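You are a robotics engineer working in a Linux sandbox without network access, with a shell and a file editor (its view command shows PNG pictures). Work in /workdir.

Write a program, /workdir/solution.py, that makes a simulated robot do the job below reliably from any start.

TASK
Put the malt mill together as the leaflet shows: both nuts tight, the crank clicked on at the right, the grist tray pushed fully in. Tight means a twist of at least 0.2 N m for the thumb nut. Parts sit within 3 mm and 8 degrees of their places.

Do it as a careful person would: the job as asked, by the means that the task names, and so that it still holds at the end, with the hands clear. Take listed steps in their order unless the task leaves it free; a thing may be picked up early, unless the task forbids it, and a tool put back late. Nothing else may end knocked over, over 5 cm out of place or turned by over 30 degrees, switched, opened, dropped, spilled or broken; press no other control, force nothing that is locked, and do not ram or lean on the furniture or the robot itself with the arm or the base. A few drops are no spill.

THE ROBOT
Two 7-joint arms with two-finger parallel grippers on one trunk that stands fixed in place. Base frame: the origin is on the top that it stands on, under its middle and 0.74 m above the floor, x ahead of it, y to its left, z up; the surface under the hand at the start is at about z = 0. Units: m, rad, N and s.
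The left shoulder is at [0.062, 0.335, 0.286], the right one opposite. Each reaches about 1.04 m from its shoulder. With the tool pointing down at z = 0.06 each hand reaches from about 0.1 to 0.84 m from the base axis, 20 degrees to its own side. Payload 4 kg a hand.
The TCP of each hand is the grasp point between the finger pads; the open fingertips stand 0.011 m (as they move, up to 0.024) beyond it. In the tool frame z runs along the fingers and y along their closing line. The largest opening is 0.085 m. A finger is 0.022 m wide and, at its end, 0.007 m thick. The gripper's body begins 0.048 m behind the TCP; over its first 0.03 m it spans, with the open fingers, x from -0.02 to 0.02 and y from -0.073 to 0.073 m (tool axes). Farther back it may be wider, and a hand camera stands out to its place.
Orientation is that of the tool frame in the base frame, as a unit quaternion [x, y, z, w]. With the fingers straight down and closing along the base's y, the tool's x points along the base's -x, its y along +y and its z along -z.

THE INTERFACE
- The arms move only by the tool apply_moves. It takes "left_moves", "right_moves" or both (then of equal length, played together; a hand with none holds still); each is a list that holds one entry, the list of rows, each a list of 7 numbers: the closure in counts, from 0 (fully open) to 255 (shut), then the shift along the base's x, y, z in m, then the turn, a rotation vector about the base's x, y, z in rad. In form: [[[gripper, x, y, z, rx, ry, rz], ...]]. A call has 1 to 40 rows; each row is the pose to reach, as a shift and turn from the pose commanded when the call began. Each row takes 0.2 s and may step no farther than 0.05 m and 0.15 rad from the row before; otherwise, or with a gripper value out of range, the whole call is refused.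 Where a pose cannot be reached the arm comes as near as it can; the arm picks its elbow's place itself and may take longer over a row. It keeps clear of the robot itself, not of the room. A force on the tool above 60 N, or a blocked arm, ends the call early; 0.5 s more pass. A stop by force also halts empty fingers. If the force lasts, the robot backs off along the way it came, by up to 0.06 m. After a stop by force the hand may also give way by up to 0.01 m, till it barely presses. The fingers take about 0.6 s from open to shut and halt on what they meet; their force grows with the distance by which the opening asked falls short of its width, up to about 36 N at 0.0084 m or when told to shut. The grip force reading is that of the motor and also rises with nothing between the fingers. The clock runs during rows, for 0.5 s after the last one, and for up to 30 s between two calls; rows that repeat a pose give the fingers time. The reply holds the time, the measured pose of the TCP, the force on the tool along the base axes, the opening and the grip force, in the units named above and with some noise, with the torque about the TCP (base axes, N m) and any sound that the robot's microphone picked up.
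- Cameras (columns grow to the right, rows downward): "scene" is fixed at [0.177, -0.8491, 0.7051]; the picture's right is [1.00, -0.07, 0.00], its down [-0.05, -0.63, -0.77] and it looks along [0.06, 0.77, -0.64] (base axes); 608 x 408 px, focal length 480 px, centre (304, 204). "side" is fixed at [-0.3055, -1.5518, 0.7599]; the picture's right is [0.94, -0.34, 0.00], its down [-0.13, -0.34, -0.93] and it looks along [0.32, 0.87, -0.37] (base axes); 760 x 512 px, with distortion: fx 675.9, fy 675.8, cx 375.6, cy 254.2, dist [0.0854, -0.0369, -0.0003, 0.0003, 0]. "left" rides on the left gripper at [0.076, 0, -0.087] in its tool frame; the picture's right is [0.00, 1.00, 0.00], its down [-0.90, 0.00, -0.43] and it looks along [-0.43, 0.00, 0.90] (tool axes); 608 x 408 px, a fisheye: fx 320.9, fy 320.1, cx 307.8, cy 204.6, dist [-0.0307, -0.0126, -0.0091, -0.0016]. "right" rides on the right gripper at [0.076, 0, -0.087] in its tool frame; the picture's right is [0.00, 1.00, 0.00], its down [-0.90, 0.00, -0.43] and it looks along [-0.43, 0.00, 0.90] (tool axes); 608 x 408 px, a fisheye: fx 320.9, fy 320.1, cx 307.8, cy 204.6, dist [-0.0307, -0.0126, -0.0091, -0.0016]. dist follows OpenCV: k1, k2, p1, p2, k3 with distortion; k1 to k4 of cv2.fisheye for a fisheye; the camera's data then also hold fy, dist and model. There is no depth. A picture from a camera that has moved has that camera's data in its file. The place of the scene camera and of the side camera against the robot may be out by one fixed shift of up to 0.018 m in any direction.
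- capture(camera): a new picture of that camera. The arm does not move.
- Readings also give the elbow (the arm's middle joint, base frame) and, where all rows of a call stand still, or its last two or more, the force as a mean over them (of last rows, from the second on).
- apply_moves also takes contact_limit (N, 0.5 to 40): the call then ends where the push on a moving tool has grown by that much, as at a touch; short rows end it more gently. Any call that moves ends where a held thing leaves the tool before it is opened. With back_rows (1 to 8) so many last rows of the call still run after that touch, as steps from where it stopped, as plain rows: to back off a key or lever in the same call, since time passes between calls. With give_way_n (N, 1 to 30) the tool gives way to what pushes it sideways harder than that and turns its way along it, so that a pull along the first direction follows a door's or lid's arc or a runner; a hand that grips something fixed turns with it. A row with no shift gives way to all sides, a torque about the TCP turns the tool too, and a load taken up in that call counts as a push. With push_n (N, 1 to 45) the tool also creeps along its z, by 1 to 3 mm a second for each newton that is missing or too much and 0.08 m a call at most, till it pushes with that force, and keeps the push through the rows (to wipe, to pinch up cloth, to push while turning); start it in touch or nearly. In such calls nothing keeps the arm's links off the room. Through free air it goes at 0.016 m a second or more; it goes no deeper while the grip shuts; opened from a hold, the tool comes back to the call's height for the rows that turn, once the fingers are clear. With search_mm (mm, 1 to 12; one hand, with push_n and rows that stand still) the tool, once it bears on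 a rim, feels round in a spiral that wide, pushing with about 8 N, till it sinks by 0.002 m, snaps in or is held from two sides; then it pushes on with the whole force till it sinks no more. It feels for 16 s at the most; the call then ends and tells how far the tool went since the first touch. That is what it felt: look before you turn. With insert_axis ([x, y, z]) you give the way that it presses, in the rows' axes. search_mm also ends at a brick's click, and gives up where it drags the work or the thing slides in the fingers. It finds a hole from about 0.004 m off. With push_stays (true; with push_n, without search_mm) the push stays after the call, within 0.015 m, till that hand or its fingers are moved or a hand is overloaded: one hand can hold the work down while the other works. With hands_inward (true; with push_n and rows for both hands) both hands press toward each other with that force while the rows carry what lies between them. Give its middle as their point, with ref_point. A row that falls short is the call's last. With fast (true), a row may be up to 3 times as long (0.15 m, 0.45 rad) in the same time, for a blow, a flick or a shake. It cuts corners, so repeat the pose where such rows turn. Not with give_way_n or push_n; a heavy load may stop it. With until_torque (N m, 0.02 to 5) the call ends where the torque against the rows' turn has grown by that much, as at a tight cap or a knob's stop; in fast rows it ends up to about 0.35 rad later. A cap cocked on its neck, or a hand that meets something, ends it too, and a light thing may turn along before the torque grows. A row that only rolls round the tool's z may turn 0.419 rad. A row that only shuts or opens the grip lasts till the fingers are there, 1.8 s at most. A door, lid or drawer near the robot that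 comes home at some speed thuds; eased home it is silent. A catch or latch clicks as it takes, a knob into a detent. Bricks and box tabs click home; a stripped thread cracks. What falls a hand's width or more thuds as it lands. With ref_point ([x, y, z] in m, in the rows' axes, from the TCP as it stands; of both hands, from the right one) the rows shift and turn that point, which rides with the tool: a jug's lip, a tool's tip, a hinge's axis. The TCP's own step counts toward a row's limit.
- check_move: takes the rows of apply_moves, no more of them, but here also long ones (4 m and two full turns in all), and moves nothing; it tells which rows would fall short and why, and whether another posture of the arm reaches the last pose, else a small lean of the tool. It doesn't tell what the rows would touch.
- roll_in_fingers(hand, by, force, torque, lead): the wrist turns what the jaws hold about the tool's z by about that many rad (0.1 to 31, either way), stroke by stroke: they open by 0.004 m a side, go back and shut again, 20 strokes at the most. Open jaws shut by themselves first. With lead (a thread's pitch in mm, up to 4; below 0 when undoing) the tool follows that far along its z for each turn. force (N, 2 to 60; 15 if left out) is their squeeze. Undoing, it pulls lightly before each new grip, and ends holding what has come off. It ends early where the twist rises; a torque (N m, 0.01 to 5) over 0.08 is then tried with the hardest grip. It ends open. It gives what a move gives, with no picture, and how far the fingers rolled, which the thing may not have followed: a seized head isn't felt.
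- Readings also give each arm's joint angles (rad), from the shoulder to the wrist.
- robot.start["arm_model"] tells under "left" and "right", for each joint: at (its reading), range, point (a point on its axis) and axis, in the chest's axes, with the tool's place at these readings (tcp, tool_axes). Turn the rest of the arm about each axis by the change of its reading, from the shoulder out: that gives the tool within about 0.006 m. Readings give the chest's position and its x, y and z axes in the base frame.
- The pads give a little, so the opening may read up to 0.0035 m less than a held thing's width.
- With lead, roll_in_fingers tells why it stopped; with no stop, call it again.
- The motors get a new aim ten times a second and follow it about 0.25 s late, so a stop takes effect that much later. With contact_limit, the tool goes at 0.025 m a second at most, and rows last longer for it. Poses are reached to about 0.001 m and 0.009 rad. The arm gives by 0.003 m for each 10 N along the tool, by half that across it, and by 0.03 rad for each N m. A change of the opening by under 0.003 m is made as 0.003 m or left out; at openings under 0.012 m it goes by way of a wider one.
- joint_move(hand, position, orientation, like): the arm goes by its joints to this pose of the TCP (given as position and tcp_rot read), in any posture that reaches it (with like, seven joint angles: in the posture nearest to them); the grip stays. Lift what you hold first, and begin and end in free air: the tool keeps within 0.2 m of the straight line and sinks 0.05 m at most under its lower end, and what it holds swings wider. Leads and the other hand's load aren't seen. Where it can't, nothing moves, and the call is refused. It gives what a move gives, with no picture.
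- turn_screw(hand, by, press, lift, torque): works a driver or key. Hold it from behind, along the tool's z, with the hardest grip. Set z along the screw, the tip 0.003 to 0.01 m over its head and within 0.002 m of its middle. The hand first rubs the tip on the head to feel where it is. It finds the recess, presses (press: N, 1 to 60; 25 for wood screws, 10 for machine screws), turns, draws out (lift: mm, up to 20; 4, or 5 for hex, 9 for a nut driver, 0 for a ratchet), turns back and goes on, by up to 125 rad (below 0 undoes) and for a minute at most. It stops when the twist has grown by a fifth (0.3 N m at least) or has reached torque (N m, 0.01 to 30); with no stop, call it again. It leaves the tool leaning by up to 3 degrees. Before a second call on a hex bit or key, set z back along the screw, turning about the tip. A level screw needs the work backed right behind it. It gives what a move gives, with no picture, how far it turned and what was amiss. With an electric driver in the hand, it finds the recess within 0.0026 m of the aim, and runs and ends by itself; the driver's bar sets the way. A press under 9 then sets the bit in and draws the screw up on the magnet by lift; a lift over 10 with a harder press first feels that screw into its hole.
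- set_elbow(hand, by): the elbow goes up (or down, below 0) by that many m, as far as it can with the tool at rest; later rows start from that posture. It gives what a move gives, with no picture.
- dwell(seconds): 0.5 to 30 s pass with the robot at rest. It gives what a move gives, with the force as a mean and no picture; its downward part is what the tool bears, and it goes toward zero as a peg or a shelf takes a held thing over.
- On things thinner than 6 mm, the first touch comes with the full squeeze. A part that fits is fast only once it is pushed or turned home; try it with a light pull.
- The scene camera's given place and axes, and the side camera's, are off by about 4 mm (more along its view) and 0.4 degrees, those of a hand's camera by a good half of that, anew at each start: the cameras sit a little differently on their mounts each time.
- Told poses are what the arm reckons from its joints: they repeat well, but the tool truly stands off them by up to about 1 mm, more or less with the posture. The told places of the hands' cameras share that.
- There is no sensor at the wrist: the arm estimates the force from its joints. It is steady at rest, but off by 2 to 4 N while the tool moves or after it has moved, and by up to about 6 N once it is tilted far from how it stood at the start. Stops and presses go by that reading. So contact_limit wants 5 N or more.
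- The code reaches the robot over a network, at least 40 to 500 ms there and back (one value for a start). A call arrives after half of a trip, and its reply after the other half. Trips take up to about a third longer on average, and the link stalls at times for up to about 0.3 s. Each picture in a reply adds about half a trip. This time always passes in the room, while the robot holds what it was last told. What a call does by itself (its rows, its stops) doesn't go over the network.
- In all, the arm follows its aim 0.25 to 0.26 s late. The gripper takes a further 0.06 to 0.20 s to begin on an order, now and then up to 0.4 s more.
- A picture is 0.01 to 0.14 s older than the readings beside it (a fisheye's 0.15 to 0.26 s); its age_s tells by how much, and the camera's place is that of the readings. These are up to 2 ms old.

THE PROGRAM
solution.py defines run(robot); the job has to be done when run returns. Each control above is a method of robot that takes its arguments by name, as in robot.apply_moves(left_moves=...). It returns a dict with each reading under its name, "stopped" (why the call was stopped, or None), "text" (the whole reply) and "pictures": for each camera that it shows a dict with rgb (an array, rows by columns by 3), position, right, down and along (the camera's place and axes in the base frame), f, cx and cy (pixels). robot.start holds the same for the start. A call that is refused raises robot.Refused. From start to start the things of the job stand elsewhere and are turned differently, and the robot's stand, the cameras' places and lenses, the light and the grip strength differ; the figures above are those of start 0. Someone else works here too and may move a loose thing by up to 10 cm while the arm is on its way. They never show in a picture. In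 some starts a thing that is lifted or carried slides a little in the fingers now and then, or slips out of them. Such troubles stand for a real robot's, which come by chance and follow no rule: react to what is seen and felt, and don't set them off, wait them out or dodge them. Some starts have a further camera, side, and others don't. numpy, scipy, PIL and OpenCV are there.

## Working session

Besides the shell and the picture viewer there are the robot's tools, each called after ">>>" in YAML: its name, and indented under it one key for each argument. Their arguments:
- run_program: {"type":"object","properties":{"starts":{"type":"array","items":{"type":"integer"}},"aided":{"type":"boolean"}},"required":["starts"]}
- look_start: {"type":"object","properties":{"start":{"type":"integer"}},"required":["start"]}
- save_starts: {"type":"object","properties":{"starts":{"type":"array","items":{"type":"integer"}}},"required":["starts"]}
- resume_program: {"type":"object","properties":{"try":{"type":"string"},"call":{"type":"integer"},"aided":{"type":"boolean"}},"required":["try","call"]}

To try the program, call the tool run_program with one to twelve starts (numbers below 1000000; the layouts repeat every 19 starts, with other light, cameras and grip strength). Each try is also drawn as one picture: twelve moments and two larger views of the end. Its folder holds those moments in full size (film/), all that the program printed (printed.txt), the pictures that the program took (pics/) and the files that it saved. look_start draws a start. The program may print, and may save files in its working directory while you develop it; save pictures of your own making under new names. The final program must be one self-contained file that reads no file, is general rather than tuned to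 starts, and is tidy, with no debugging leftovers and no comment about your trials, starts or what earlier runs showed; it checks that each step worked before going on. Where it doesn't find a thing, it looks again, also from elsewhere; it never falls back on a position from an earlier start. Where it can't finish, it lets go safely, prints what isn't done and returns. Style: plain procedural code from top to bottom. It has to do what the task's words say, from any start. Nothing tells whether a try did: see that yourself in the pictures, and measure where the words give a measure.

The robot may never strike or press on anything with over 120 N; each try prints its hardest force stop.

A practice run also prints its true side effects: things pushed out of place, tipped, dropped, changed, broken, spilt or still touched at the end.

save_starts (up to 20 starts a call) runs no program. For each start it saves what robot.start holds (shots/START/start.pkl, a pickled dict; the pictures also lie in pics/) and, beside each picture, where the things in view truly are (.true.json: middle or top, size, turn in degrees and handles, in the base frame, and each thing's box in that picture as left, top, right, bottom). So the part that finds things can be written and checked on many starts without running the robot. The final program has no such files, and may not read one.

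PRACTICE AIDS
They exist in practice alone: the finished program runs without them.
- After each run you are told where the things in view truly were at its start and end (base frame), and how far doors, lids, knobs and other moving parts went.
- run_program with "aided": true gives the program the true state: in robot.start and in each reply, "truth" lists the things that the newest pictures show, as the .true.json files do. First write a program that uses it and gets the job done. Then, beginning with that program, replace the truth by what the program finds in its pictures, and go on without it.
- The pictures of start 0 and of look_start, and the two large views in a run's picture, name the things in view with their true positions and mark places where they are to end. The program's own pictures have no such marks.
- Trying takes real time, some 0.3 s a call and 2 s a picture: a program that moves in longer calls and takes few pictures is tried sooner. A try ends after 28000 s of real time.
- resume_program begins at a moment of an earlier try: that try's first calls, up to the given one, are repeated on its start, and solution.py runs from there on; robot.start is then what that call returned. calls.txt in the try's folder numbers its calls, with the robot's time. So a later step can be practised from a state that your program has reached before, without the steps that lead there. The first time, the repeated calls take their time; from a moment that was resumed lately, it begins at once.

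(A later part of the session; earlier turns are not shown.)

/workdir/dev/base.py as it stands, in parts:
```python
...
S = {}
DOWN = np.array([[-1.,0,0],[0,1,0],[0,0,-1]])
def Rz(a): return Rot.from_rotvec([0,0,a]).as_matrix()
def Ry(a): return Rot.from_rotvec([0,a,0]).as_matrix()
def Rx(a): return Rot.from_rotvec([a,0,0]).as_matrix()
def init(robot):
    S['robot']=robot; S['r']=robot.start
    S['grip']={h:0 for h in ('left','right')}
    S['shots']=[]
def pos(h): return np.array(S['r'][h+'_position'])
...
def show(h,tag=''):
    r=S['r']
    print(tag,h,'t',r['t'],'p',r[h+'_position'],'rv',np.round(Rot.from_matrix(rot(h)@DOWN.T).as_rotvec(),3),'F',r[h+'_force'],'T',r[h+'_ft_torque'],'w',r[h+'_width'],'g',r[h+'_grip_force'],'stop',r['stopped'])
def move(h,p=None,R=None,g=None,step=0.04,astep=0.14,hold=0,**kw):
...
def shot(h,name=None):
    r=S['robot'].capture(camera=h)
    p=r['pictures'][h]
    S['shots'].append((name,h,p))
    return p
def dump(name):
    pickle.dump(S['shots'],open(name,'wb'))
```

View /workdir/pics/leaf0.png

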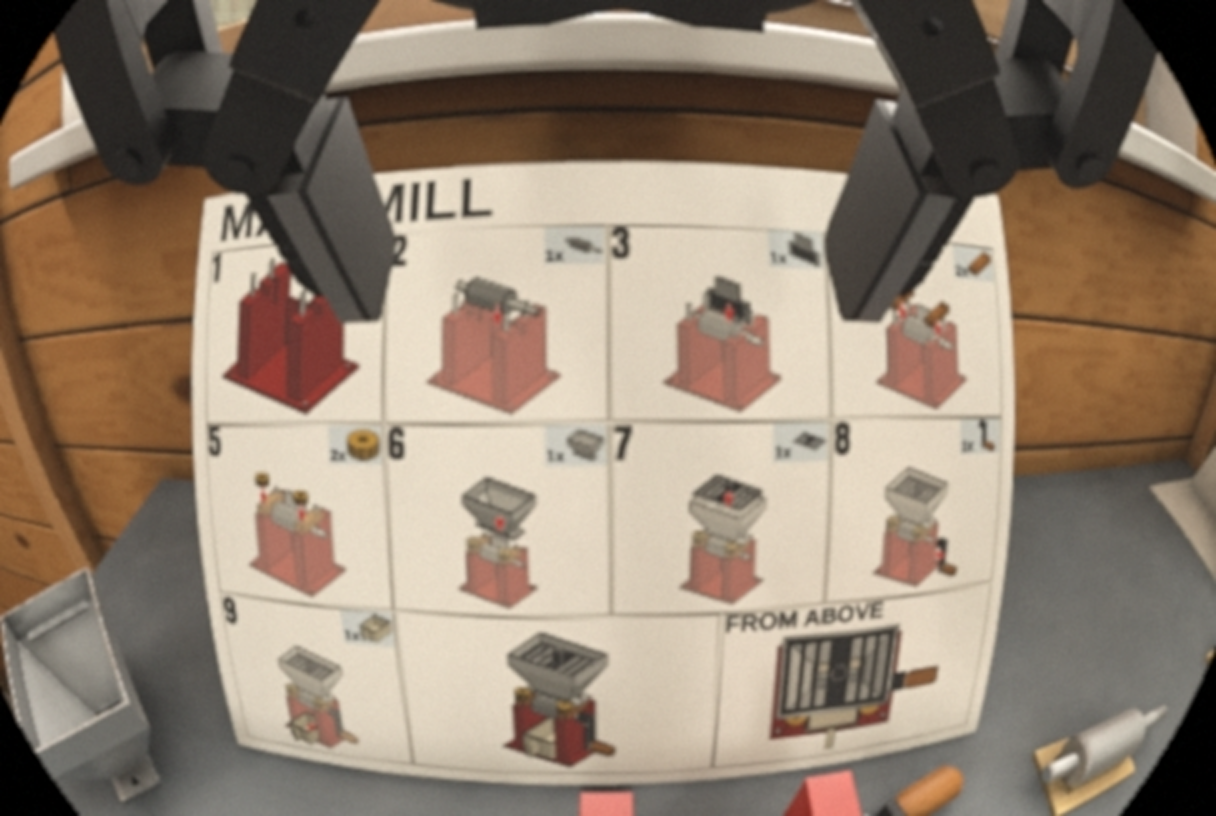

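View /workdir/pics/leaf2.png

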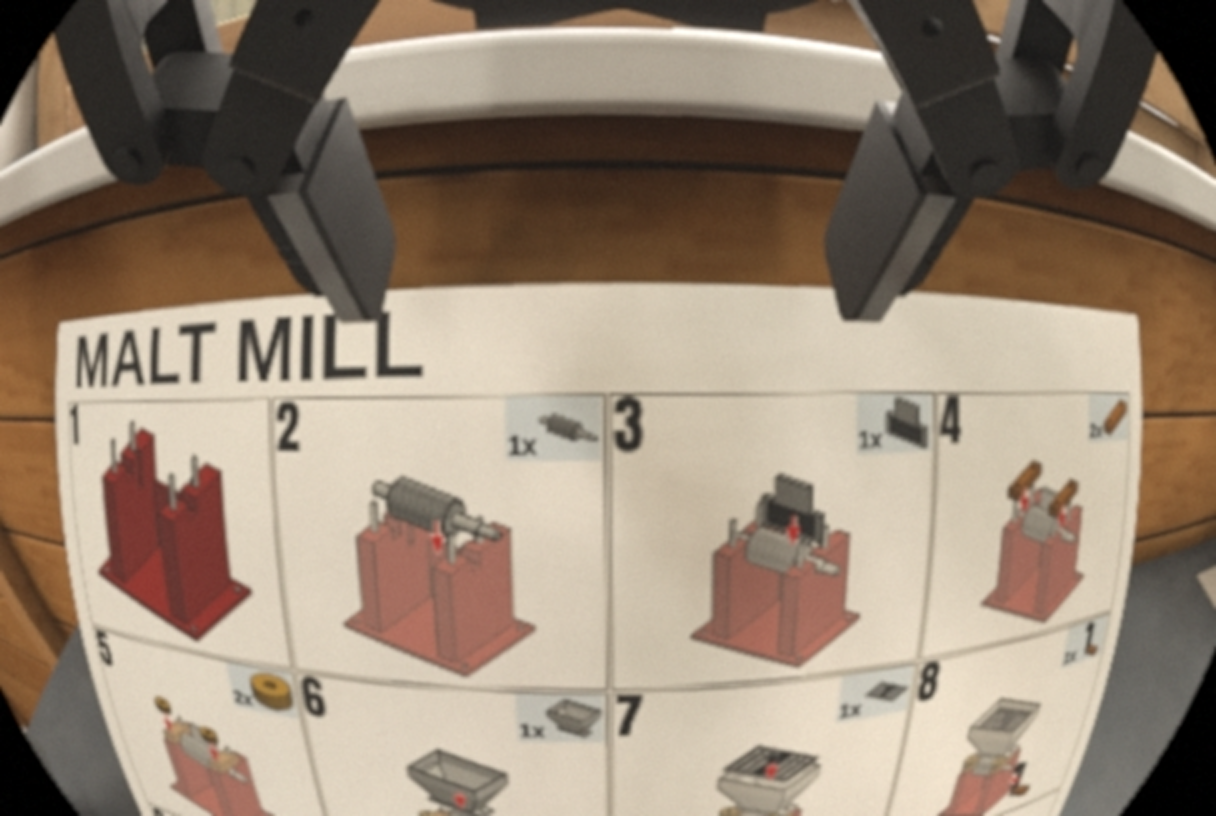

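```bash
cd /workdir; python3 -c "
import cv2,numpy as np,pickle
for s in range(19):
    d=pickle.load(open(f'shots/{s}/start.pkl','rb'))
    o=[]
    for c in ['left','right']:
        p=d['pictures'][c]
        g=cv2.cvtColor(p['rgb'],cv2.COLOR_RGB2GRAY).astype(np.float32)
        a=cv2.GaussianBlur(g,(0,0),0.7); b=cv2.GaussianBlur(g,(0,0),2.0)
        ga=np.hypot(cv2.Sobel(a,-1,1,0),cv2.Sobel(a,-1,0,1)); gb=np.hypot(cv2.Sobel(b,-1,1,0),cv2.Sobel(b,-1,0,1))
        o.append((round(float(np.percentile(ga,99)/np.percentile(gb,99)),2),p['f'],p['cx'],p['cy'],p['rgb'].shape))
    print(s,o,d['left_position'],d['right_position'],d['left_tcp_rot'],d['right_tcp_rot'],list(d['pictures']), d['arm_model']['left']['point'][0], d['chest position'])
"
```

```text
0 [(1.68, 320.9, 307.8, 204.6, (408, 608, 3)), (1.83, 320.9, 307.8, 204.6, (408, 608, 3))] [0.4552, 0.0665, 0.3718] [0.3699, -0.2737, 0.3769] [0.001, 1.0, 0.0, 0.0] [0.001, 1.0, 0.0, 0.001] ['scene', 'right', 'left', 'side'] [0.06, 0.33, -0.1283] [0.0, 0.0002, 0.2859]
1 [(1.84, 320.9, 307.8, 204.6, (408, 608, 3)), (1.95, 320.9, 307.8, 204.6, (408, 608, 3))] [0.4826, 0.2495, 0.3307] [0.3622, -0.1025, 0.3984] [0.0, 1.0, 0.0, 0.0] [-0.003, 1.0, -0.002, 0.0] ['scene', 'right', 'left', 'side'] [0.06, 0.33, -0.1283] [0.0002, 0.0, 0.2858]
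2 [(1.61, 320.9, 307.8, 204.6, (408, 608, 3)), (1.86, 320.9, 307.8, 204.6, (408, 608, 3))] [0.4244, 0.1771, 0.339] [0.4357, -0.1449, 0.331] [0.0, 1.0, 0.0, 0.0] [0.0, 1.0, 0.0, -0.001] ['scene', 'right', 'left', 'side'] [0.06, 0.33, -0.1283] [0.0, 0.0001, 0.2859]
3 [(1.95, 320.9, 307.8, 204.6, (408, 608, 3)), (1.85, 320.9, 307.8, 204.6, (408, 608, 3))] [0.4131, 0.2021, 0.3553] [0.4532, -0.0799, 0.2969] [0.001, 1.0, 0.0, 0.001] [0.001, 1.0, 0.0, 0.0] ['scene', 'right', 'left', 'side'] [0.06, 0.33, -0.1283] [-0.0001, -0.0002, 0.2859]
4 [(1.79, 320.9, 307.8, 204.6, (408, 608, 3)), (1.86, 320.9, 307.8, 204.6, (408, 608, 3))] [0.4275, 0.3353, 0.3816] [0.4496, -0.0996, 0.3084] [0.001, 1.0, 0.0, 0.001] [0.002, 1.0, 0.001, -0.001] ['scene', 'right', 'left', 'side'] [0.06, 0.33, -0.1283] [-0.0, 0.0, 0.2857]
5 [(1.59, 320.9, 307.8, 204.6, (408, 608, 3)), (1.62, 320.9, 307.8, 204.6, (408, 608, 3))] [0.4832, 0.248, 0.2972] [0.4384, -0.1386, 0.3311] [0.001, 1.0, 0.0, 0.0] [0.0, 1.0, 0.0, 0.0] ['scene', 'right', 'left', 'side'] [0.06, 0.33, -0.1283] [0.0001, 0.0002, 0.2857]
6 [(1.9, 320.9, 307.8, 204.6, (408, 608, 3)), (1.85, 320.9, 307.8, 204.6, (408, 608, 3))] [0.3671, 0.0793, 0.343] [0.374, -0.267, 0.3749] [0.0, 1.0, -0.001, 0.001] [-0.001, 1.0, 0.0, 0.0] ['scene', 'right', 'left', 'side'] [0.06, 0.33, -0.1283] [-0.0001, 0.0001, 0.2858]
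7 [(1.97, 320.9, 307.8, 204.6, (408, 608, 3)), (1.58, 320.9, 307.8, 204.6, (408, 608, 3))] [0.4121, 0.2043, 0.3446] [0.3622, -0.1018, 0.3832] [0.0, 1.0, 0.001, 0.0] [0.0, 1.0, 0.0, 0.0] ['scene', 'right', 'left', 'side'] [0.06, 0.33, -0.1283] [-0.0, -0.0, 0.2858]
8 [(1.93, 320.9, 307.8, 204.6, (408, 608, 3)), (1.66, 320.9, 307.8, 204.6, (408, 608, 3))] [0.4309, 0.1594, 0.3624] [0.4009, -0.2249, 0.3724] [0.002, 1.0, 0.0, 0.001] [0.0, 1.0, 0.0, 0.001] ['scene', 'right', 'left', 'side'] [0.06, 0.33, -0.1283] [0.0001, 0.0003, 0.2858]
9 [(1.71, 320.9, 307.8, 204.6, (408, 608, 3)), (2.04, 320.9, 307.8, 204.6, (408, 608, 3))] [0.4561, 0.0585, 0.3739] [0.4682, -0.2754, 0.3219] [0.0, 1.0, 0.0, 0.0] [0.0, 1.0, 0.0, 0.0] ['scene', 'right', 'left', 'side'] [0.06, 0.33, -0.1283] [0.0001, 0.0001, 0.2857]
10 [(2.0, 320.9, 307.8, 204.6, (408, 608, 3)), (2.05, 320.9, 307.8, 204.6, (408, 608, 3))] [0.36, 0.1083, 0.3782] [0.465, -0.2813, 0.3349] [0.0, 1.0, 0.0, 0.0] [0.0, 1.0, 0.0, 0.0] ['scene', 'right', 'left', 'side'] [0.06, 0.33, -0.1283] [-0.0002, 0.0001, 0.2859]
11 [(1.79, 320.9, 307.8, 204.6, (408, 608, 3)), (1.9, 320.9, 307.8, 204.6, (408, 608, 3))] [0.539, 0.0675, 0.3143] [0.4584, -0.292, 0.2977] [0.0, 1.0, 0.0, -0.001] [0.0, 1.0, -0.001, 0.001] ['scene', 'right', 'left', 'side'] [0.06, 0.33, -0.1283] [-0.0, 0.0002, 0.2858]
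12 [(1.82, 320.9, 307.8, 204.6, (408, 608, 3)), (2.02, 320.9, 307.8, 204.6, (408, 608, 3))] [0.3461, 0.1467, 0.402] [0.4447, -0.1155, 0.3299] [0.0, 1.0, 0.0, 0.001] [-0.001, 1.0, 0.0, 0.001] ['scene', 'right', 'left', 'side'] [0.06, 0.33, -0.1283] [-0.0001, -0.0001, 0.2857]
13 [(1.92, 320.9, 307.8, 204.6, (408, 608, 3)), (1.64, 320.9, 307.8, 204.6, (408, 608, 3))] [0.3464, 0.1474, 0.3986] [0.4763, -0.2616, 0.3354] [0.0, 1.0, 0.001, 0.0] [0.001, 1.0, 0.0, 0.0] ['scene', 'right', 'left', 'side'] [0.06, 0.33, -0.1283] [-0.0001, 0.0, 0.2857]
14 [(1.84, 320.9, 307.8, 204.6, (408, 608, 3)), (1.62, 320.9, 307.8, 204.6, (408, 608, 3))] [0.3359, 0.17, 0.3743] [0.4309, -0.16, 0.3685] [0.001, 1.0, 0.0, 0.0] [0.0, 1.0, 0.0, 0.0] ['scene', 'right', 'left', 'side'] [0.06, 0.33, -0.1283] [0.0001, -0.0, 0.2858]
15 [(2.06, 320.9, 307.8, 204.6, (408, 608, 3)), (1.66, 320.9, 307.8, 204.6, (408, 608, 3))] [0.4826, 0.2494, 0.3349] [0.434, -0.1524, 0.2944] [0.001, 1.0, 0.0, 0.0] [0.001, 1.0, 0.0, 0.0] ['scene', 'right', 'left', 'side'] [0.06, 0.33, -0.1283] [-0.0, 0.0001, 0.2857]
16 [(1.66, 320.9, 307.8, 204.6, (408, 608, 3)), (1.79, 320.9, 307.8, 204.6, (408, 608, 3))] [0.4372, 0.1427, 0.3235] [0.414, -0.2001, 0.3889] [0.0, 1.0, 0.0, 0.0] [0.0, 1.0, 0.001, 0.001] ['scene', 'right', 'left', 'side'] [0.06, 0.33, -0.1283] [-0.0, 0.0, 0.2858]
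17 [(1.8, 320.9, 307.8, 204.6, (408, 608, 3)), (2.01, 320.9, 307.8, 204.6, (408, 608, 3))] [0.3615, 0.1034, 0.3587] [0.4136, -0.2004, 0.3609] [0.0, 1.0, 0.0, 0.0] [0.0, 1.0, 0.0, 0.0] ['scene', 'right', 'left', 'side'] [0.06, 0.33, -0.1283] [0.0002, -0.0001, 0.2857]
18 [(1.92, 320.9, 307.8, 204.6, (408, 608, 3)), (1.91, 320.9, 307.8, 204.6, (408, 608, 3))] [0.5429, 0.0266, 0.3234] [0.3816, -0.3871, 0.3169] [0.001, 1.0, 0.0, 0.0] [0.001, 1.0, -0.001, 0.002] ['scene', 'right', 'left', 'side'] [0.06, 0.33, -0.1283] [0.0, -0.0, 0.2859]
```

View /workdir/pics/m_right.png

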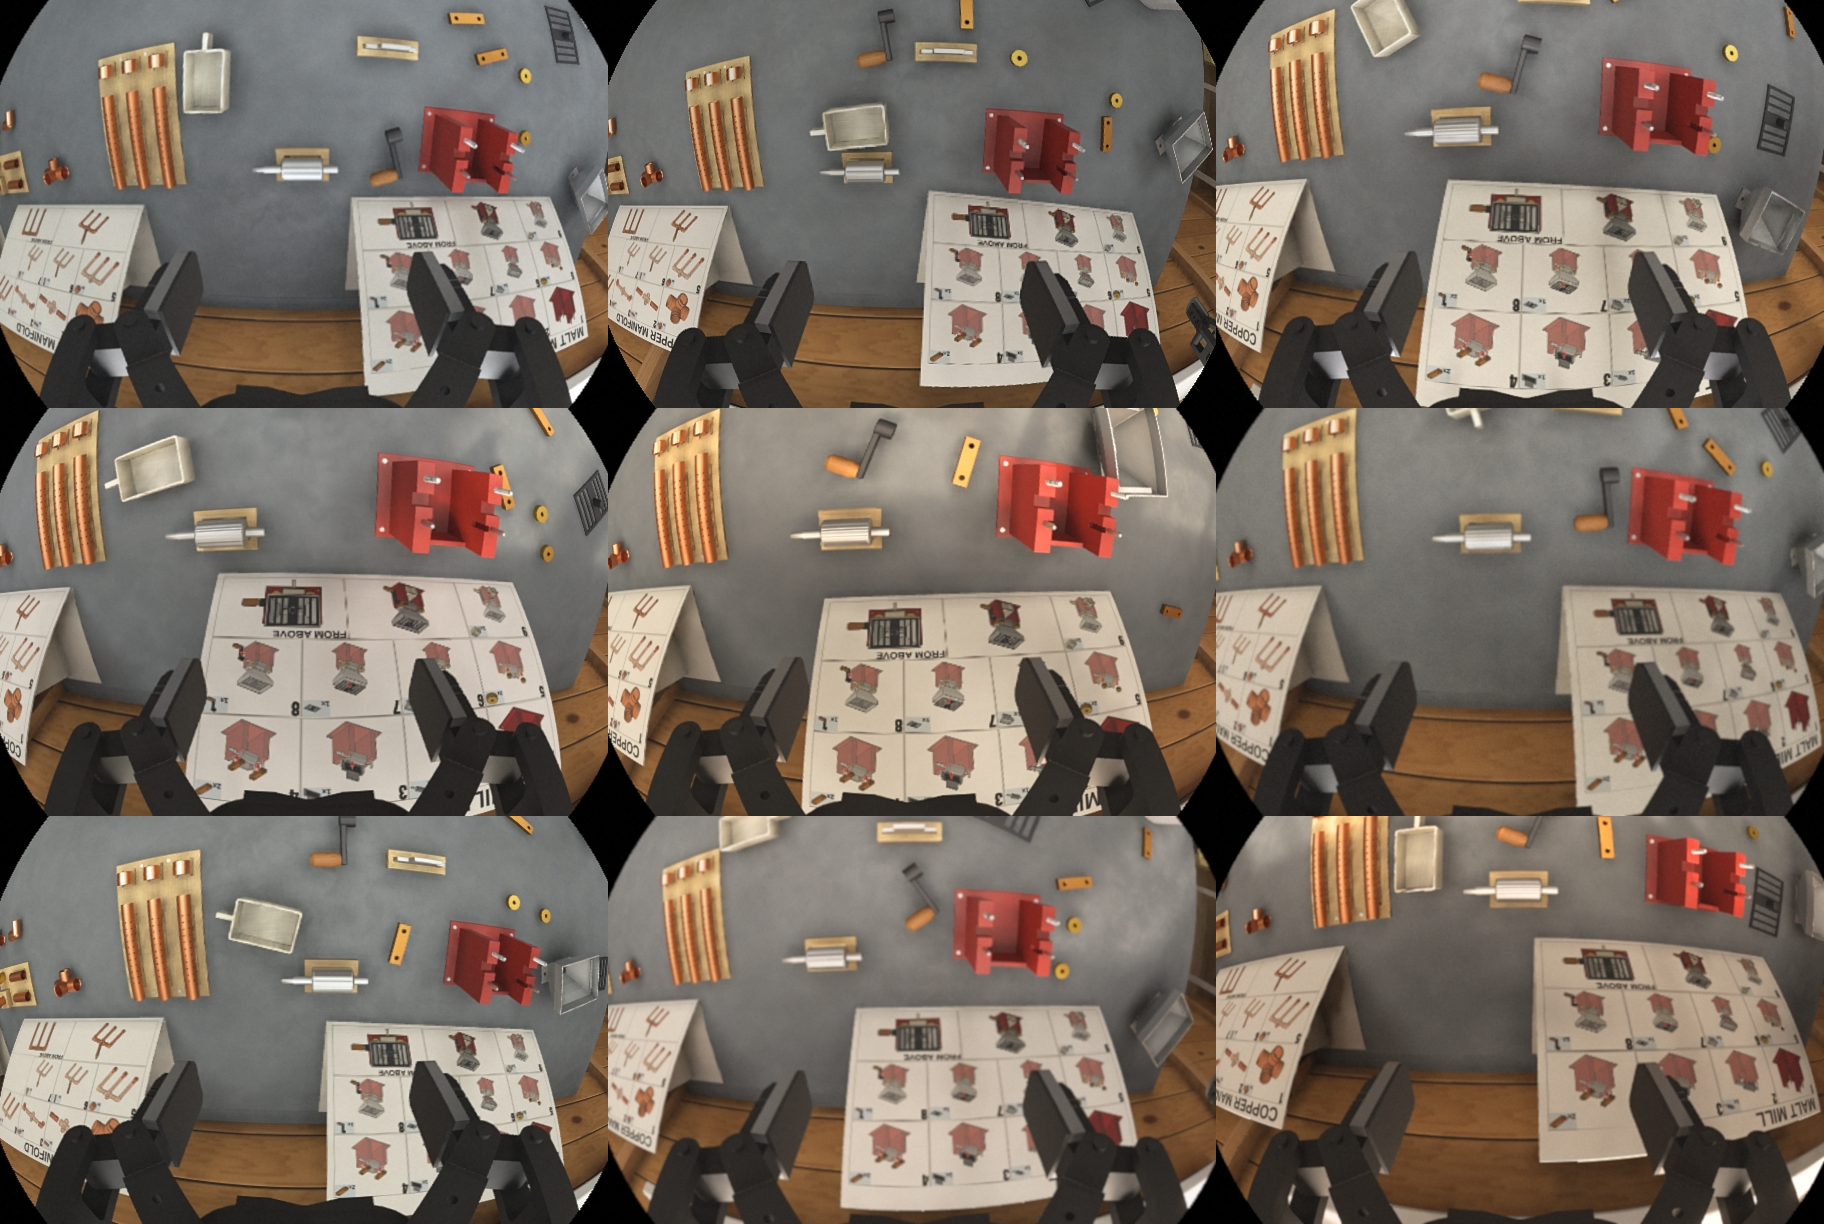

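```bash
cd /workdir; cat >> dev/base.py <<'EOF'
CAM=np.array([0.076,0,-0.087])
def view(h,target,dist,yaw=0.,pitch=0.,off=0.,name=None,roll=0.):
    """camera looks at target from dist; tool yawed, then pitched (pitch>0: looks further ahead); off: target that many rad up in the picture"""
    R=Rz(yaw)@Rx(roll)@Ry(-pitch)@DOWN
    a=0.4445-off
    ray=R@np.array([-np.sin(a),0,np.cos(a)])
    p=np.array(target)-ray*dist-R@CAM
    move(h,p,R); 
    if np.linalg.norm(pos(h)-p)>0.005 or S['r']['stopped']: show(h,'SHORT '+str(name)+str(p))
    return shot(h,name)
EOF
cat > solution.py <<'EOF'
exec(open('/workdir/dev/base.py').read())
def run(robot):
    init(robot)
    h='left'
    move('right',[0.3,-0.42,0.37])
    L=np.array([0.563,-0.045,0.133]); ya=np.radians(-5)
    U=Rz(ya)@np.array([0,1,0]); V=Rz(ya)@np.array([0.5,0,0.866]); L0=L+Rz(ya)@np.array([-0.025,0,0])
    for v,us in ((0.075,(0.15,0.05,-0.05,-0.15)),(-0.01,(-0.15,-0.05,0.05,0.15))):
        for u in us:
            view(h,L0+u*U+v*V,0.135,ya,0.95,0.3,f'leaf')
    for u in (0.15,0.0,-0.13):
        view(h,L0+u*U-0.1*V,0.19,ya,0.6,0.35,f'leaf')
    move(h,pos(h)+[-0.08,0,0.08])
    F=np.array([0.375,-0.075,0.10])
    view(h,F,0.25,0,0,0.44,'frame')
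    view(h,F,0.17,0,0,0.44,'frame')
    view(h,F,0.17,0,0.2,0,'frame')
    view(h,F,0.17,0,0.6,0,'frame')
    view(h,F,0.2,-0.8,0.3,0,'frame')
    view(h,F,0.17,-1.57,0.0,0,'frame')
    view(h,F,0.17,-1.57,0.5,0,'frame')
    move(h,[0.3,0.1,0.33],DOWN)
    H=[0.362,0.167,0.06]
    view(h,H,0.2,0,0,0.44,'hopper')
    view(h,H,0.2,0,0.3,0,'hopper')
    view(h,H,0.2,-0.3,0.7,0,'hopper')
    view(h,H,0.2,-1.0,0.5,0,'hopper')
    view(h,H,0.2,-1.85,0.6,0,'hopper')
    move(h,[0.3,0.1,0.33],DOWN)
    G=[0.187,0.09,0.01]
    view(h,G,0.17,0,0,0.44,'guard')
    view(h,G,0.17,-1.57,0.4,0,'guard')
    move(h,[0.3,0.1,0.25],DOWN)
    view(h,[0.284,-0.031,0.01],0.14,0,0,0.4,'cap')
    view(h,[0.284,-0.031,0.01],0.17,0,0.3,0,'cap')
    view(h,[0.207,-0.079,0.01],0.14,0,0,0.4,'nut')
    view(h,[0.207,-0.079,0.01],0.17,-1,0.3,0,'nut')
    move(h,[0.3,0.3,0.33],DOWN)
    h='right'
    move(h,[0.3,-0.25,0.3],DOWN)
    view(h,F,0.17,1.57,0.0,0,'frame')
    view(h,F,0.17,1.57,0.6,0,'frame')
    move(h,[0.3,-0.25,0.3],DOWN)
    P=[0.215,-0.21,0.03]
    view(h,P,0.16,0,0,0.44,'plate')
    view(h,P,0.16,0,0.6,0,'plate')
    view(h,P,0.17,1.57,0.4,0,'plate')
    move(h,[0.3,-0.25,0.25],DOWN)
    Q=[0.396,-0.341,0.023]
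    view(h,Q,0.15,0,0,0.44,'roller')
    view(h,Q,0.17,0,0.5,0,'roller')
    view(h,Q,0.17,1.57,0.5,0,'roller')
    C=[0.286,-0.314,0.011]
    move(h,[0.3,-0.3,0.2],DOWN)
    view(h,C,0.15,0,0,0.44,'crank')
    view(h,C,0.17,0,0.4,0,'crank')
    view(h,C,0.17,-1,0.4,0,'crank')
    view(h,C+np.array([-0.02,0.03,0]),0.16,-2.25,0.6,0,'crank')
    move(h,[0.3,-0.3,0.25],Rz(-1)@DOWN)
    move(h,[0.4,-0.3,0.25],DOWN)
    T=[0.525,-0.379,0.02]
    view(h,T,0.17,0,0,0.44,'tray')
    view(h,T,0.19,0,0.5,0,'tray')
    view(h,T,0.19,-1.4,0.5,0,'tray')
    dump('shots.pkl')
EOF
```

```text
(no output)
```

>>> run_program:
  starts: [10]
  aided: true

```text
start 10: the program ran to its end; ended at 129 s after 100 calls; force stops 3, the hardest at 66 N; side effects: none; picture: runs/003_start10/film.png
truly, at the start (base frame, m): fluted roller middle [0.396, -0.341, 0.023], turned 180.0 degrees; crush plate middle [0.215, -0.21, 0.032], turned -90.0 degrees; bearing cap middle [0.234, 0.322, 0.006], turned -8.0 degrees; bearing cap middle [0.284, -0.031, 0.006], turned 163.0 degrees; hopper middle [0.362, 0.167, 0.042], turned -106.0 degrees; finger guard middle [0.187, 0.09, 0.014], turned -93.0 degrees; grist tray middle [0.525, -0.379, 0.02], turned 172.0 degrees; thumb nut middle [0.403, 0.023, 0.007], turned 149.0 degrees; thumb nut middle [0.207, -0.079, 0.007], turned -155.0 degrees; crank middle [0.286, -0.314, 0.011], turned -39.0 degrees; leaflet middle [0.563, -0.045, 0.133], turned -95.0 degrees; drilled pipe middle [0.342, -0.544, 0.017], turned -90.0 degrees
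truly, at the end (base frame, m): fluted roller middle [0.396, -0.341, 0.023], turned 180.0 degrees; crush plate middle [0.215, -0.21, 0.032], turned -90.0 degrees; bearing cap middle [0.234, 0.322, 0.006], turned -8.0 degrees; bearing cap middle [0.284, -0.031, 0.006], turned 163.0 degrees; hopper middle [0.362, 0.167, 0.042], turned -106.0 degrees; finger guard middle [0.187, 0.09, 0.014], turned -93.0 degrees; grist tray middle [0.525, -0.379, 0.02], turned 172.0 degrees; thumb nut middle [0.403, 0.023, 0.007], turned 149.0 degrees; thumb nut middle [0.207, -0.079, 0.007], turned -155.0 degrees; crank middle [0.286, -0.314, 0.011], turned -39.0 degrees; leaflet middle [0.563, -0.045, 0.133], turned -95.0 degrees; drilled pipe middle [0.342, -0.544, 0.017], turned -90.0 degrees; drilled pipe middle [0.342, -0.594, 0.017], turned -90.0 degrees; drilled pipe middle [0.342, -0.644, 0.017], turned -90.0 degrees; stop end middle [0.22, -0.545, 0.019], turned -90.0 degrees; stop end middle [0.22, -0.595, 0.019], turned -90.0 degrees
0.7] T [0.12, -0.04, 0.03] w 0.0852 g 0.1 stop None
SHORT hopper[0.3788 0.2257 0.1316] left t 54.8 p [0.3197, 0.1745, 0.142] rv [-0.042 -0.417 -0.167] F [0.1, 0.4, -1.5] T [-0.07, 0.06, 0.0] w 0.0852 g 0.1 stop None
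SHORT guard[0.187  0.1132 0.0724] left t 62.1 p [0.2223, 0.1014, 0.0826] rv [-0.167 -0.163 -0.84 ] F [1.2, 0.9, 0.0] T [-0.14, 0.13, 0.07] w 0.0852 g 0.1 stop None
SHORT cap[ 0.3538 -0.031   0.0629] left t 66.5 p [0.3425, -0.0367, 0.0772] rv [-0.024 -0.004 -0.02 ] F [-21.2, 3.0, 31.7] T [-0.43, 0.05, -0.13] w 0.076 g 0.0 stop None
SHORT cap[ 0.2671 -0.031   0.0744] left t 68.4 p [0.3515, -0.0365, 0.0829] rv [-0.026 -0.253 -0.002] F [2.5, 4.6, 23.8] T [0.67, -0.68, 0.41] w 0.0843 g 0.1 stop stopped in row 3 (left hand): the force on the tool passed its limit at 64 N (the readings are from after the stop); the commanded pose is now the measured one
SHORT nut[ 0.2768 -0.079   0.0629] left t 70.5 p [0.3454, -0.0343, 0.0802] rv [ 0.046 -0.106 -0.012] F [-0.2, 0.9, -2.0] T [-0.16, 0.0, 0.0] w 0.0848 g 0.0 stop stopped in row 3 (left hand): the arm was blocked (hand on something outside); the commanded pose is now the measured one
SHORT nut[ 0.1979 -0.0648  0.0744] left t 72.5 p [0.3546, -0.0472, 0.0835] rv [-0.02  -0.304 -0.499] F [0.8, 1.9, -1.6] T [-0.18, 0.02, 0.05] w 0.0848 g 0.0 stop stopped in row 5 (left hand): the force on the tool passed its limit at 66 N (the readings are from after the stop); the commanded pose is now the measured one
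SHORT plate[ 0.1885 -0.21    0.0815] right t 89.5 p [0.2669, -0.2094, 0.0979] rv [ 0.    -0.138 -0.002] F [1.1, 0.0, -0.4] T [0.19, 0.04, 0.07] w 0.0852 g 0.1 stop None
SHORT plate[ 0.215  -0.2332  0.0924] right t 90.8 p [0.2666, -0.2092, 0.0985] rv [ 0.002 -0.136  0.024] F [0.2, 0.1, -0.7] T [0.15, -0.09, 0.06] w 0.0852 g 0.1 stop None
SHORT roller[ 0.3667 -0.341   0.0827] right t 97.8 p [0.3921, -0.3404, 0.0838] rv [-0.002 -0.38  -0.002] F [1.2, 1.0, -0.4] T [-0.03, -0.01, 0.09] w 0.0852 g 0.2 stop None
SHORT roller[ 0.396  -0.3703  0.0827] right t 101.7 p [0.395, -0.3608, 0.0833] rv [ 0.262 -0.408  1.043] F [0.2, -1.0, 0.3] T [0.07, -0.15, 0.19] w 0.0852 g 0.1 stop None
SHORT crank[ 0.2628 -0.314   0.0734] right t 108.6 p [0.323, -0.3137, 0.0738] rv [ 0.    -0.158  0.   ] F [-0.4, 0.0, 0.0] T [0.17, -0.24, 0.06] w 0.0852 g 0.0 stop None
SHORT crank[ 0.2735 -0.2945  0.0734] right t 110.3 p [0.3232, -0.3137, 0.0739] rv [-0.008 -0.158 -0.02 ] F [-0.5, 0.5, -0.7] T [0.09, -0.26, 0.11] w 0.0852 g 0.2 stop None
```

```bash
cd /workdir; cat runs/003_start10/printed.txt | cut -c1-150; cat > dev/mont.py <<'EOF'
import cv2,numpy as np,pickle,sys
def mont(ims,cols,name,labels=None):
    ims=[m.copy() for m in ims]
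    if labels:
        for m,l in zip(ims,labels): cv2.putText(m,str(l),(5,18),cv2.FONT_HERSHEY_SIMPLEX,0.6,(0,255,255),2)
    while len(ims)%cols: ims.append(np.zeros_like(ims[0]))
    cv2.imwrite(name,np.vstack([np.hstack(ims[i:i+cols]) for i in range(0,len(ims),cols)]))
if __name__=='__main__':
    sh=pickle.load(open(sys.argv[1],'rb'))
    idx=eval(sys.argv[2]); cols=int(sys.argv[3]); sc=float(sys.argv[4]) if len(sys.argv)>4 else 1
    idx=[i for i in idx if i<len(sh)]
    ims=[cv2.resize(sh[i][2]['rgb'][::-1,::-1,::-1],None,fx=sc,fy=sc,interpolation=cv2.INTER_CUBIC) for i in idx]
    mont(ims,cols,sys.argv[5] if len(sys.argv)>5 else 'pics/m.png',[f'{i} {sh[i][0]}' for i in idx])
EOF
python3 dev/mont.py runs/003_start10/shots.pkl "range(0,11)" 3 1 pics/m1.png;python3 dev/mont.py runs/003_start10/shots.pkl "list(range(11,18))+[29,30]" 3 1 pics/m2.png
```

```text
SHORT hopper[0.2971 0.1871 0.1251] left t 50.6 p [0.3162, 0.1726, 0.1402] rv [-0.03  -0.421 -0.085] F [-0.4, -0.1, 0.4] T [0.04, 0.02, 0.08] w 0.0852 
SHORT hopper[0.333  0.2121 0.1373] left t 53.4 p [0.3184, 0.1747, 0.1421] rv [-0.036 -0.42  -0.151] F [0.2, 0.5, -0.7] T [0.12, -0.04, 0.03] w 0.0852 
SHORT hopper[0.3788 0.2257 0.1316] left t 54.8 p [0.3197, 0.1745, 0.142] rv [-0.042 -0.417 -0.167] F [0.1, 0.4, -1.5] T [-0.07, 0.06, 0.0] w 0.0852 g 
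SHORT guard[0.187  0.1132 0.0724] left t 62.1 p [0.2223, 0.1014, 0.0826] rv [-0.167 -0.163 -0.84 ] F [1.2, 0.9, 0.0] T [-0.14, 0.13, 0.07] w 0.0852 g 
SHORT cap[ 0.3538 -0.031   0.0629] left t 66.5 p [0.3425, -0.0367, 0.0772] rv [-0.024 -0.004 -0.02 ] F [-21.2, 3.0, 31.7] T [-0.43, 0.05, -0.13] w 0.0
SHORT cap[ 0.2671 -0.031   0.0744] left t 68.4 p [0.3515, -0.0365, 0.0829] rv [-0.026 -0.253 -0.002] F [2.5, 4.6, 23.8] T [0.67, -0.68, 0.41] w 0.0843
SHORT nut[ 0.2768 -0.079   0.0629] left t 70.5 p [0.3454, -0.0343, 0.0802] rv [ 0.046 -0.106 -0.012] F [-0.2, 0.9, -2.0] T [-0.16, 0.0, 0.0] w 0.0848 
SHORT nut[ 0.1979 -0.0648  0.0744] left t 72.5 p [0.3546, -0.0472, 0.0835] rv [-0.02  -0.304 -0.499] F [0.8, 1.9, -1.6] T [-0.18, 0.02, 0.05] w 0.0848
SHORT plate[ 0.1885 -0.21    0.0815] right t 89.5 p [0.2669, -0.2094, 0.0979] rv [ 0.    -0.138 -0.002] F [1.1, 0.0, -0.4] T [0.19, 0.04, 0.07] w 0.08
SHORT plate[ 0.215  -0.2332  0.0924] right t 90.8 p [0.2666, -0.2092, 0.0985] rv [ 0.002 -0.136  0.024] F [0.2, 0.1, -0.7] T [0.15, -0.09, 0.06] w 0.0
SHORT roller[ 0.3667 -0.341   0.0827] right t 97.8 p [0.3921, -0.3404, 0.0838] rv [-0.002 -0.38  -0.002] F [1.2, 1.0, -0.4] T [-0.03, -0.01, 0.09] w 0
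SHORT roller[ 0.396  -0.3703  0.0827] right t 101.7 p [0.395, -0.3608, 0.0833] rv [ 0.262 -0.408  1.043] F [0.2, -1.0, 0.3] T [0.07, -0.15, 0.19] w 0.
SHORT crank[ 0.2628 -0.314   0.0734] right t 108.6 p [0.323, -0.3137, 0.0738] rv [ 0.    -0.158  0.   ] F [-0.4, 0.0, 0.0] T [0.17, -0.24, 0.06] w 0.0
SHORT crank[ 0.2735 -0.2945  0.0734] right t 110.3 p [0.3232, -0.3137, 0.0739] rv [-0.008 -0.158 -0.02 ] F [-0.5, 0.5, -0.7] T [0.09, -0.26, 0.11] w 0
```

View /workdir/pics/m1.png

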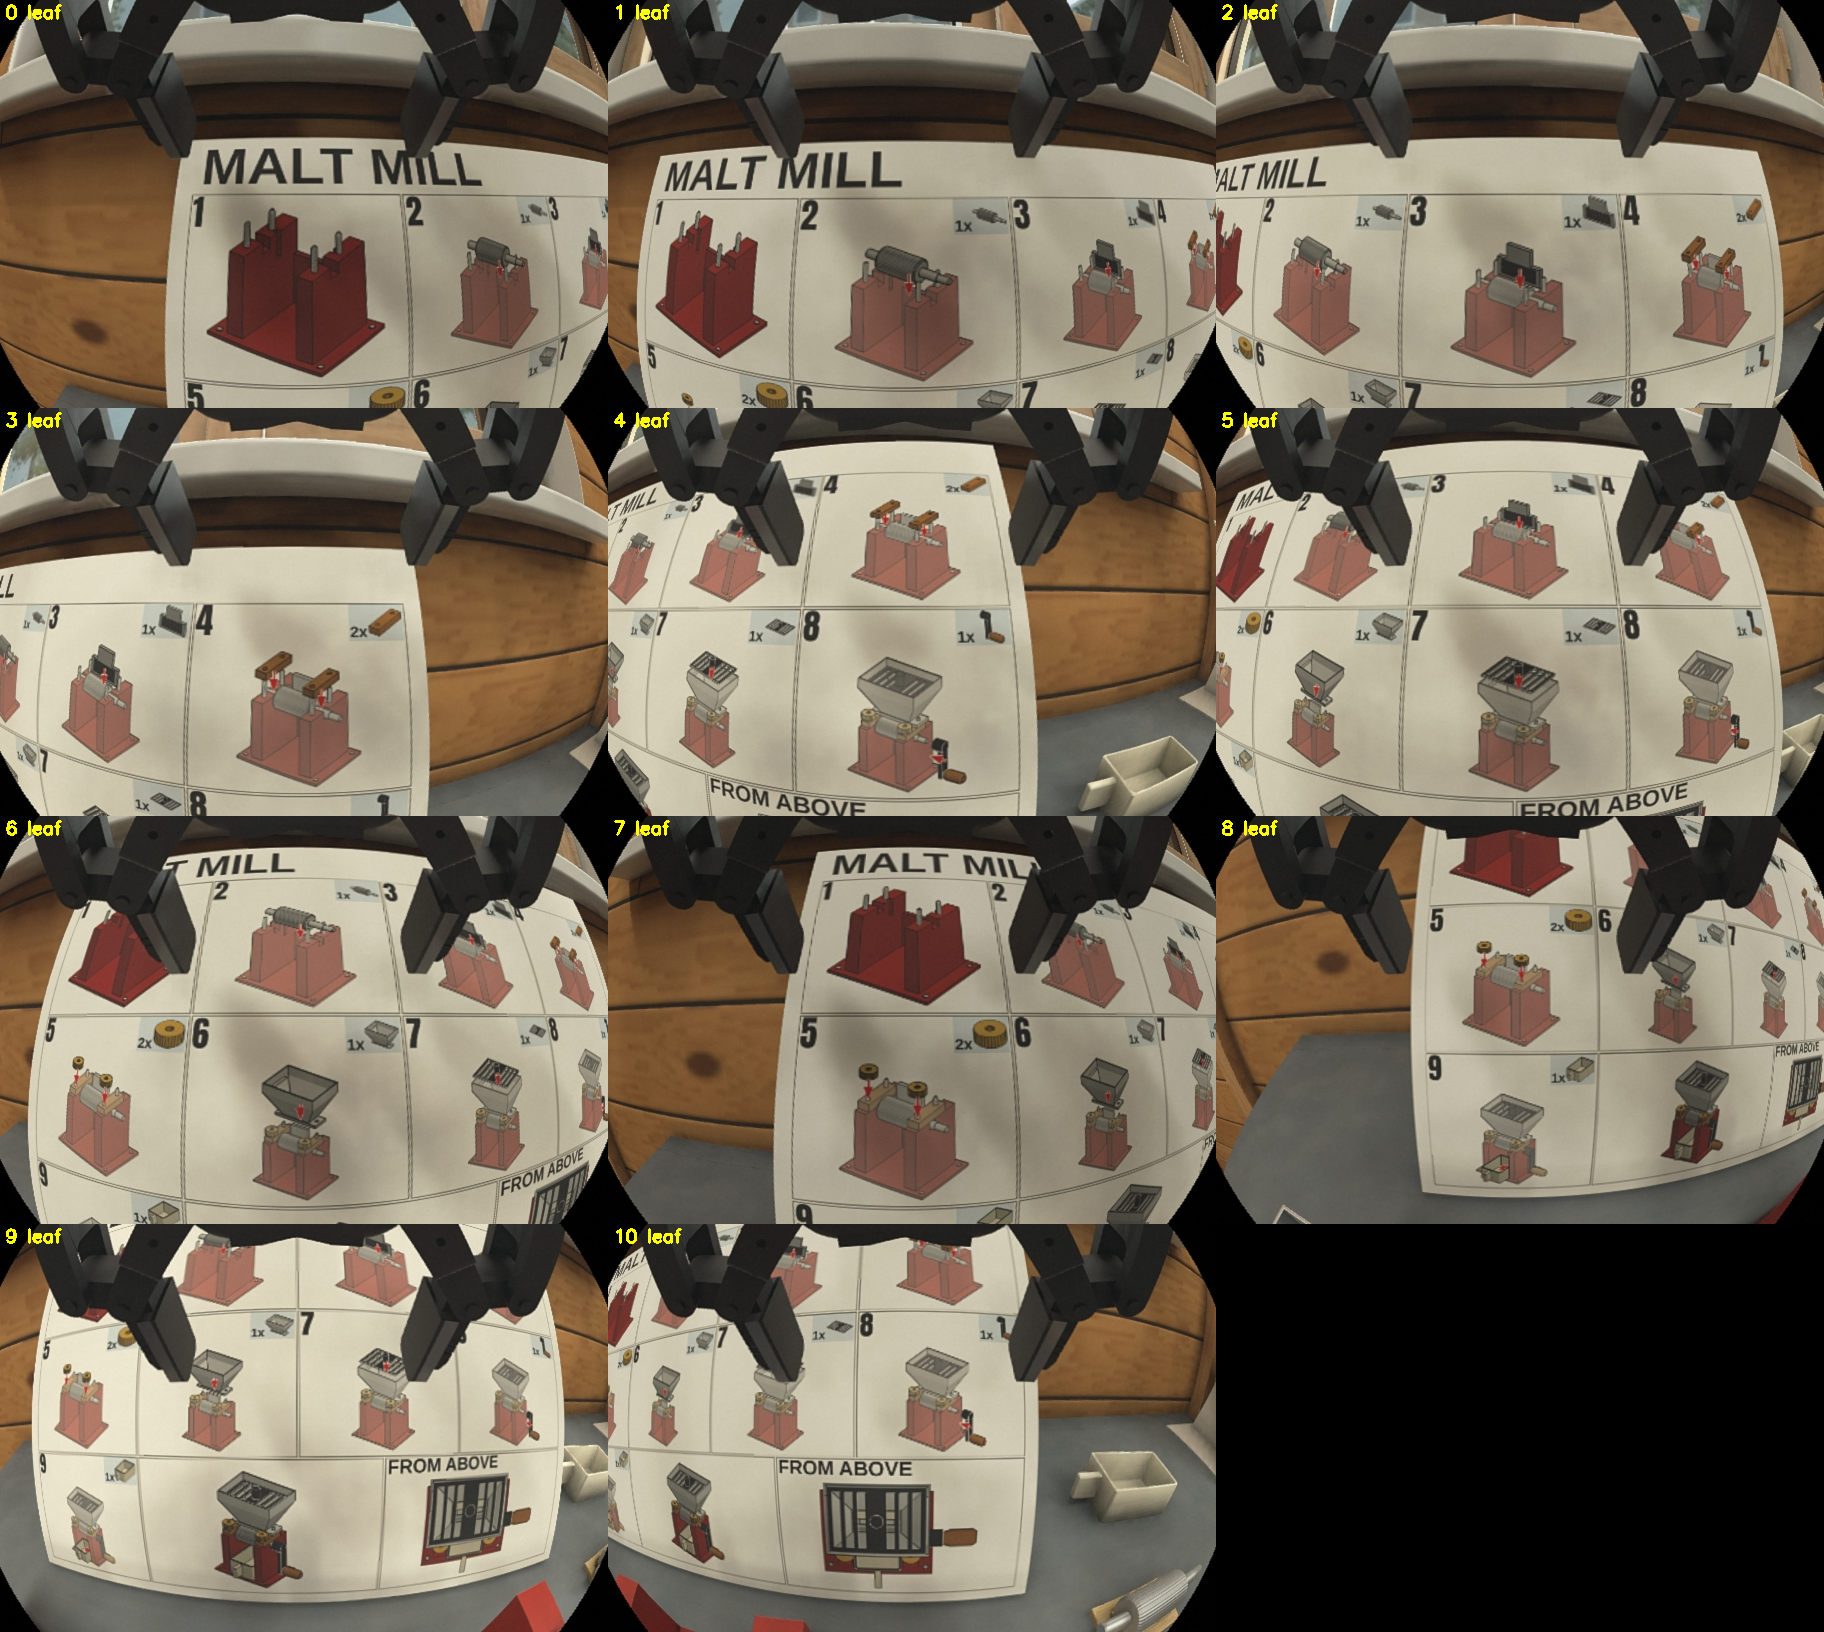

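View /workdir/pics/m2.png

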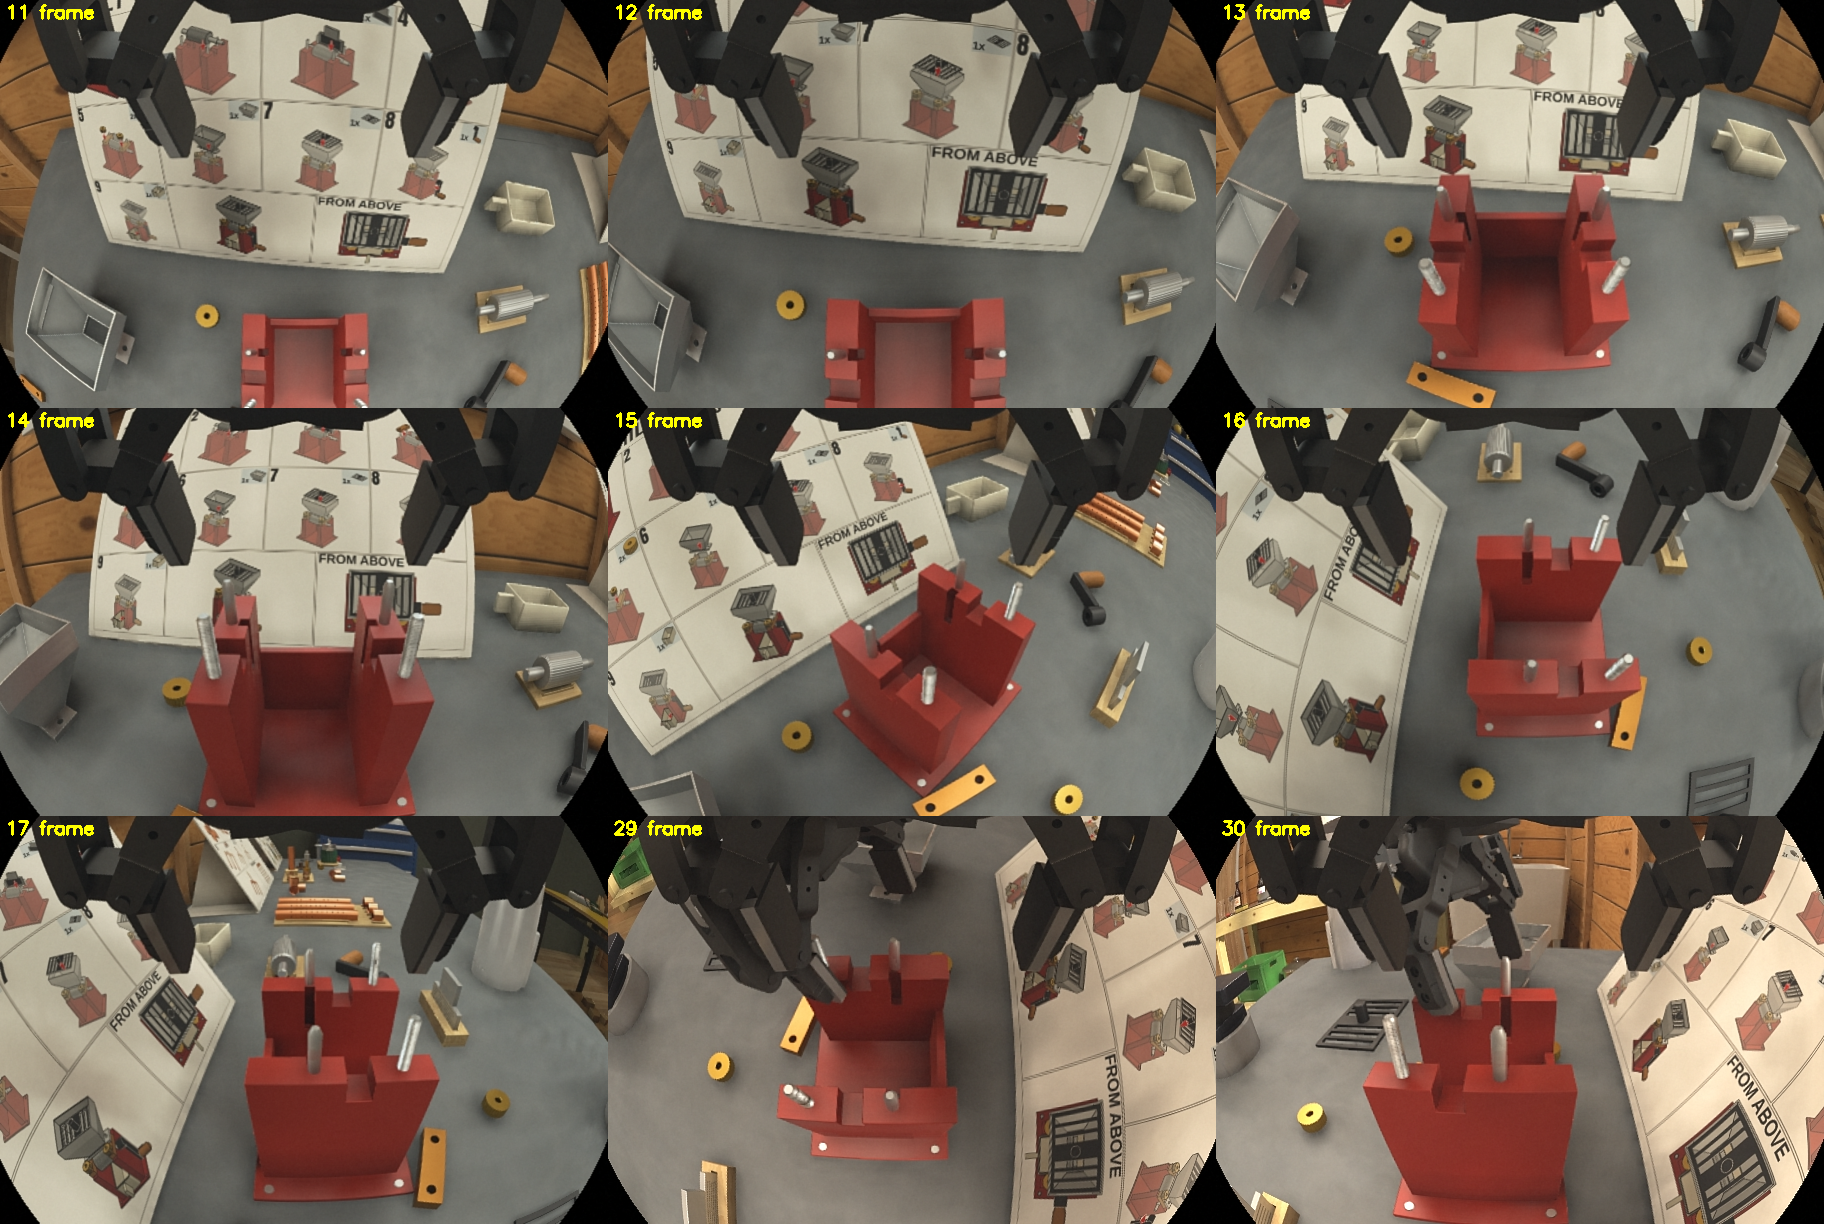

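```bash
cd /workdir; python3 dev/mont.py runs/003_start10/shots.pkl "list(range(18,25))+[31,32]" 3 1 pics/m1.png;python3 dev/mont.py runs/003_start10/shots.pkl "range(34,44)" 3 1 pics/m2.png
```

```text
(no output)
```

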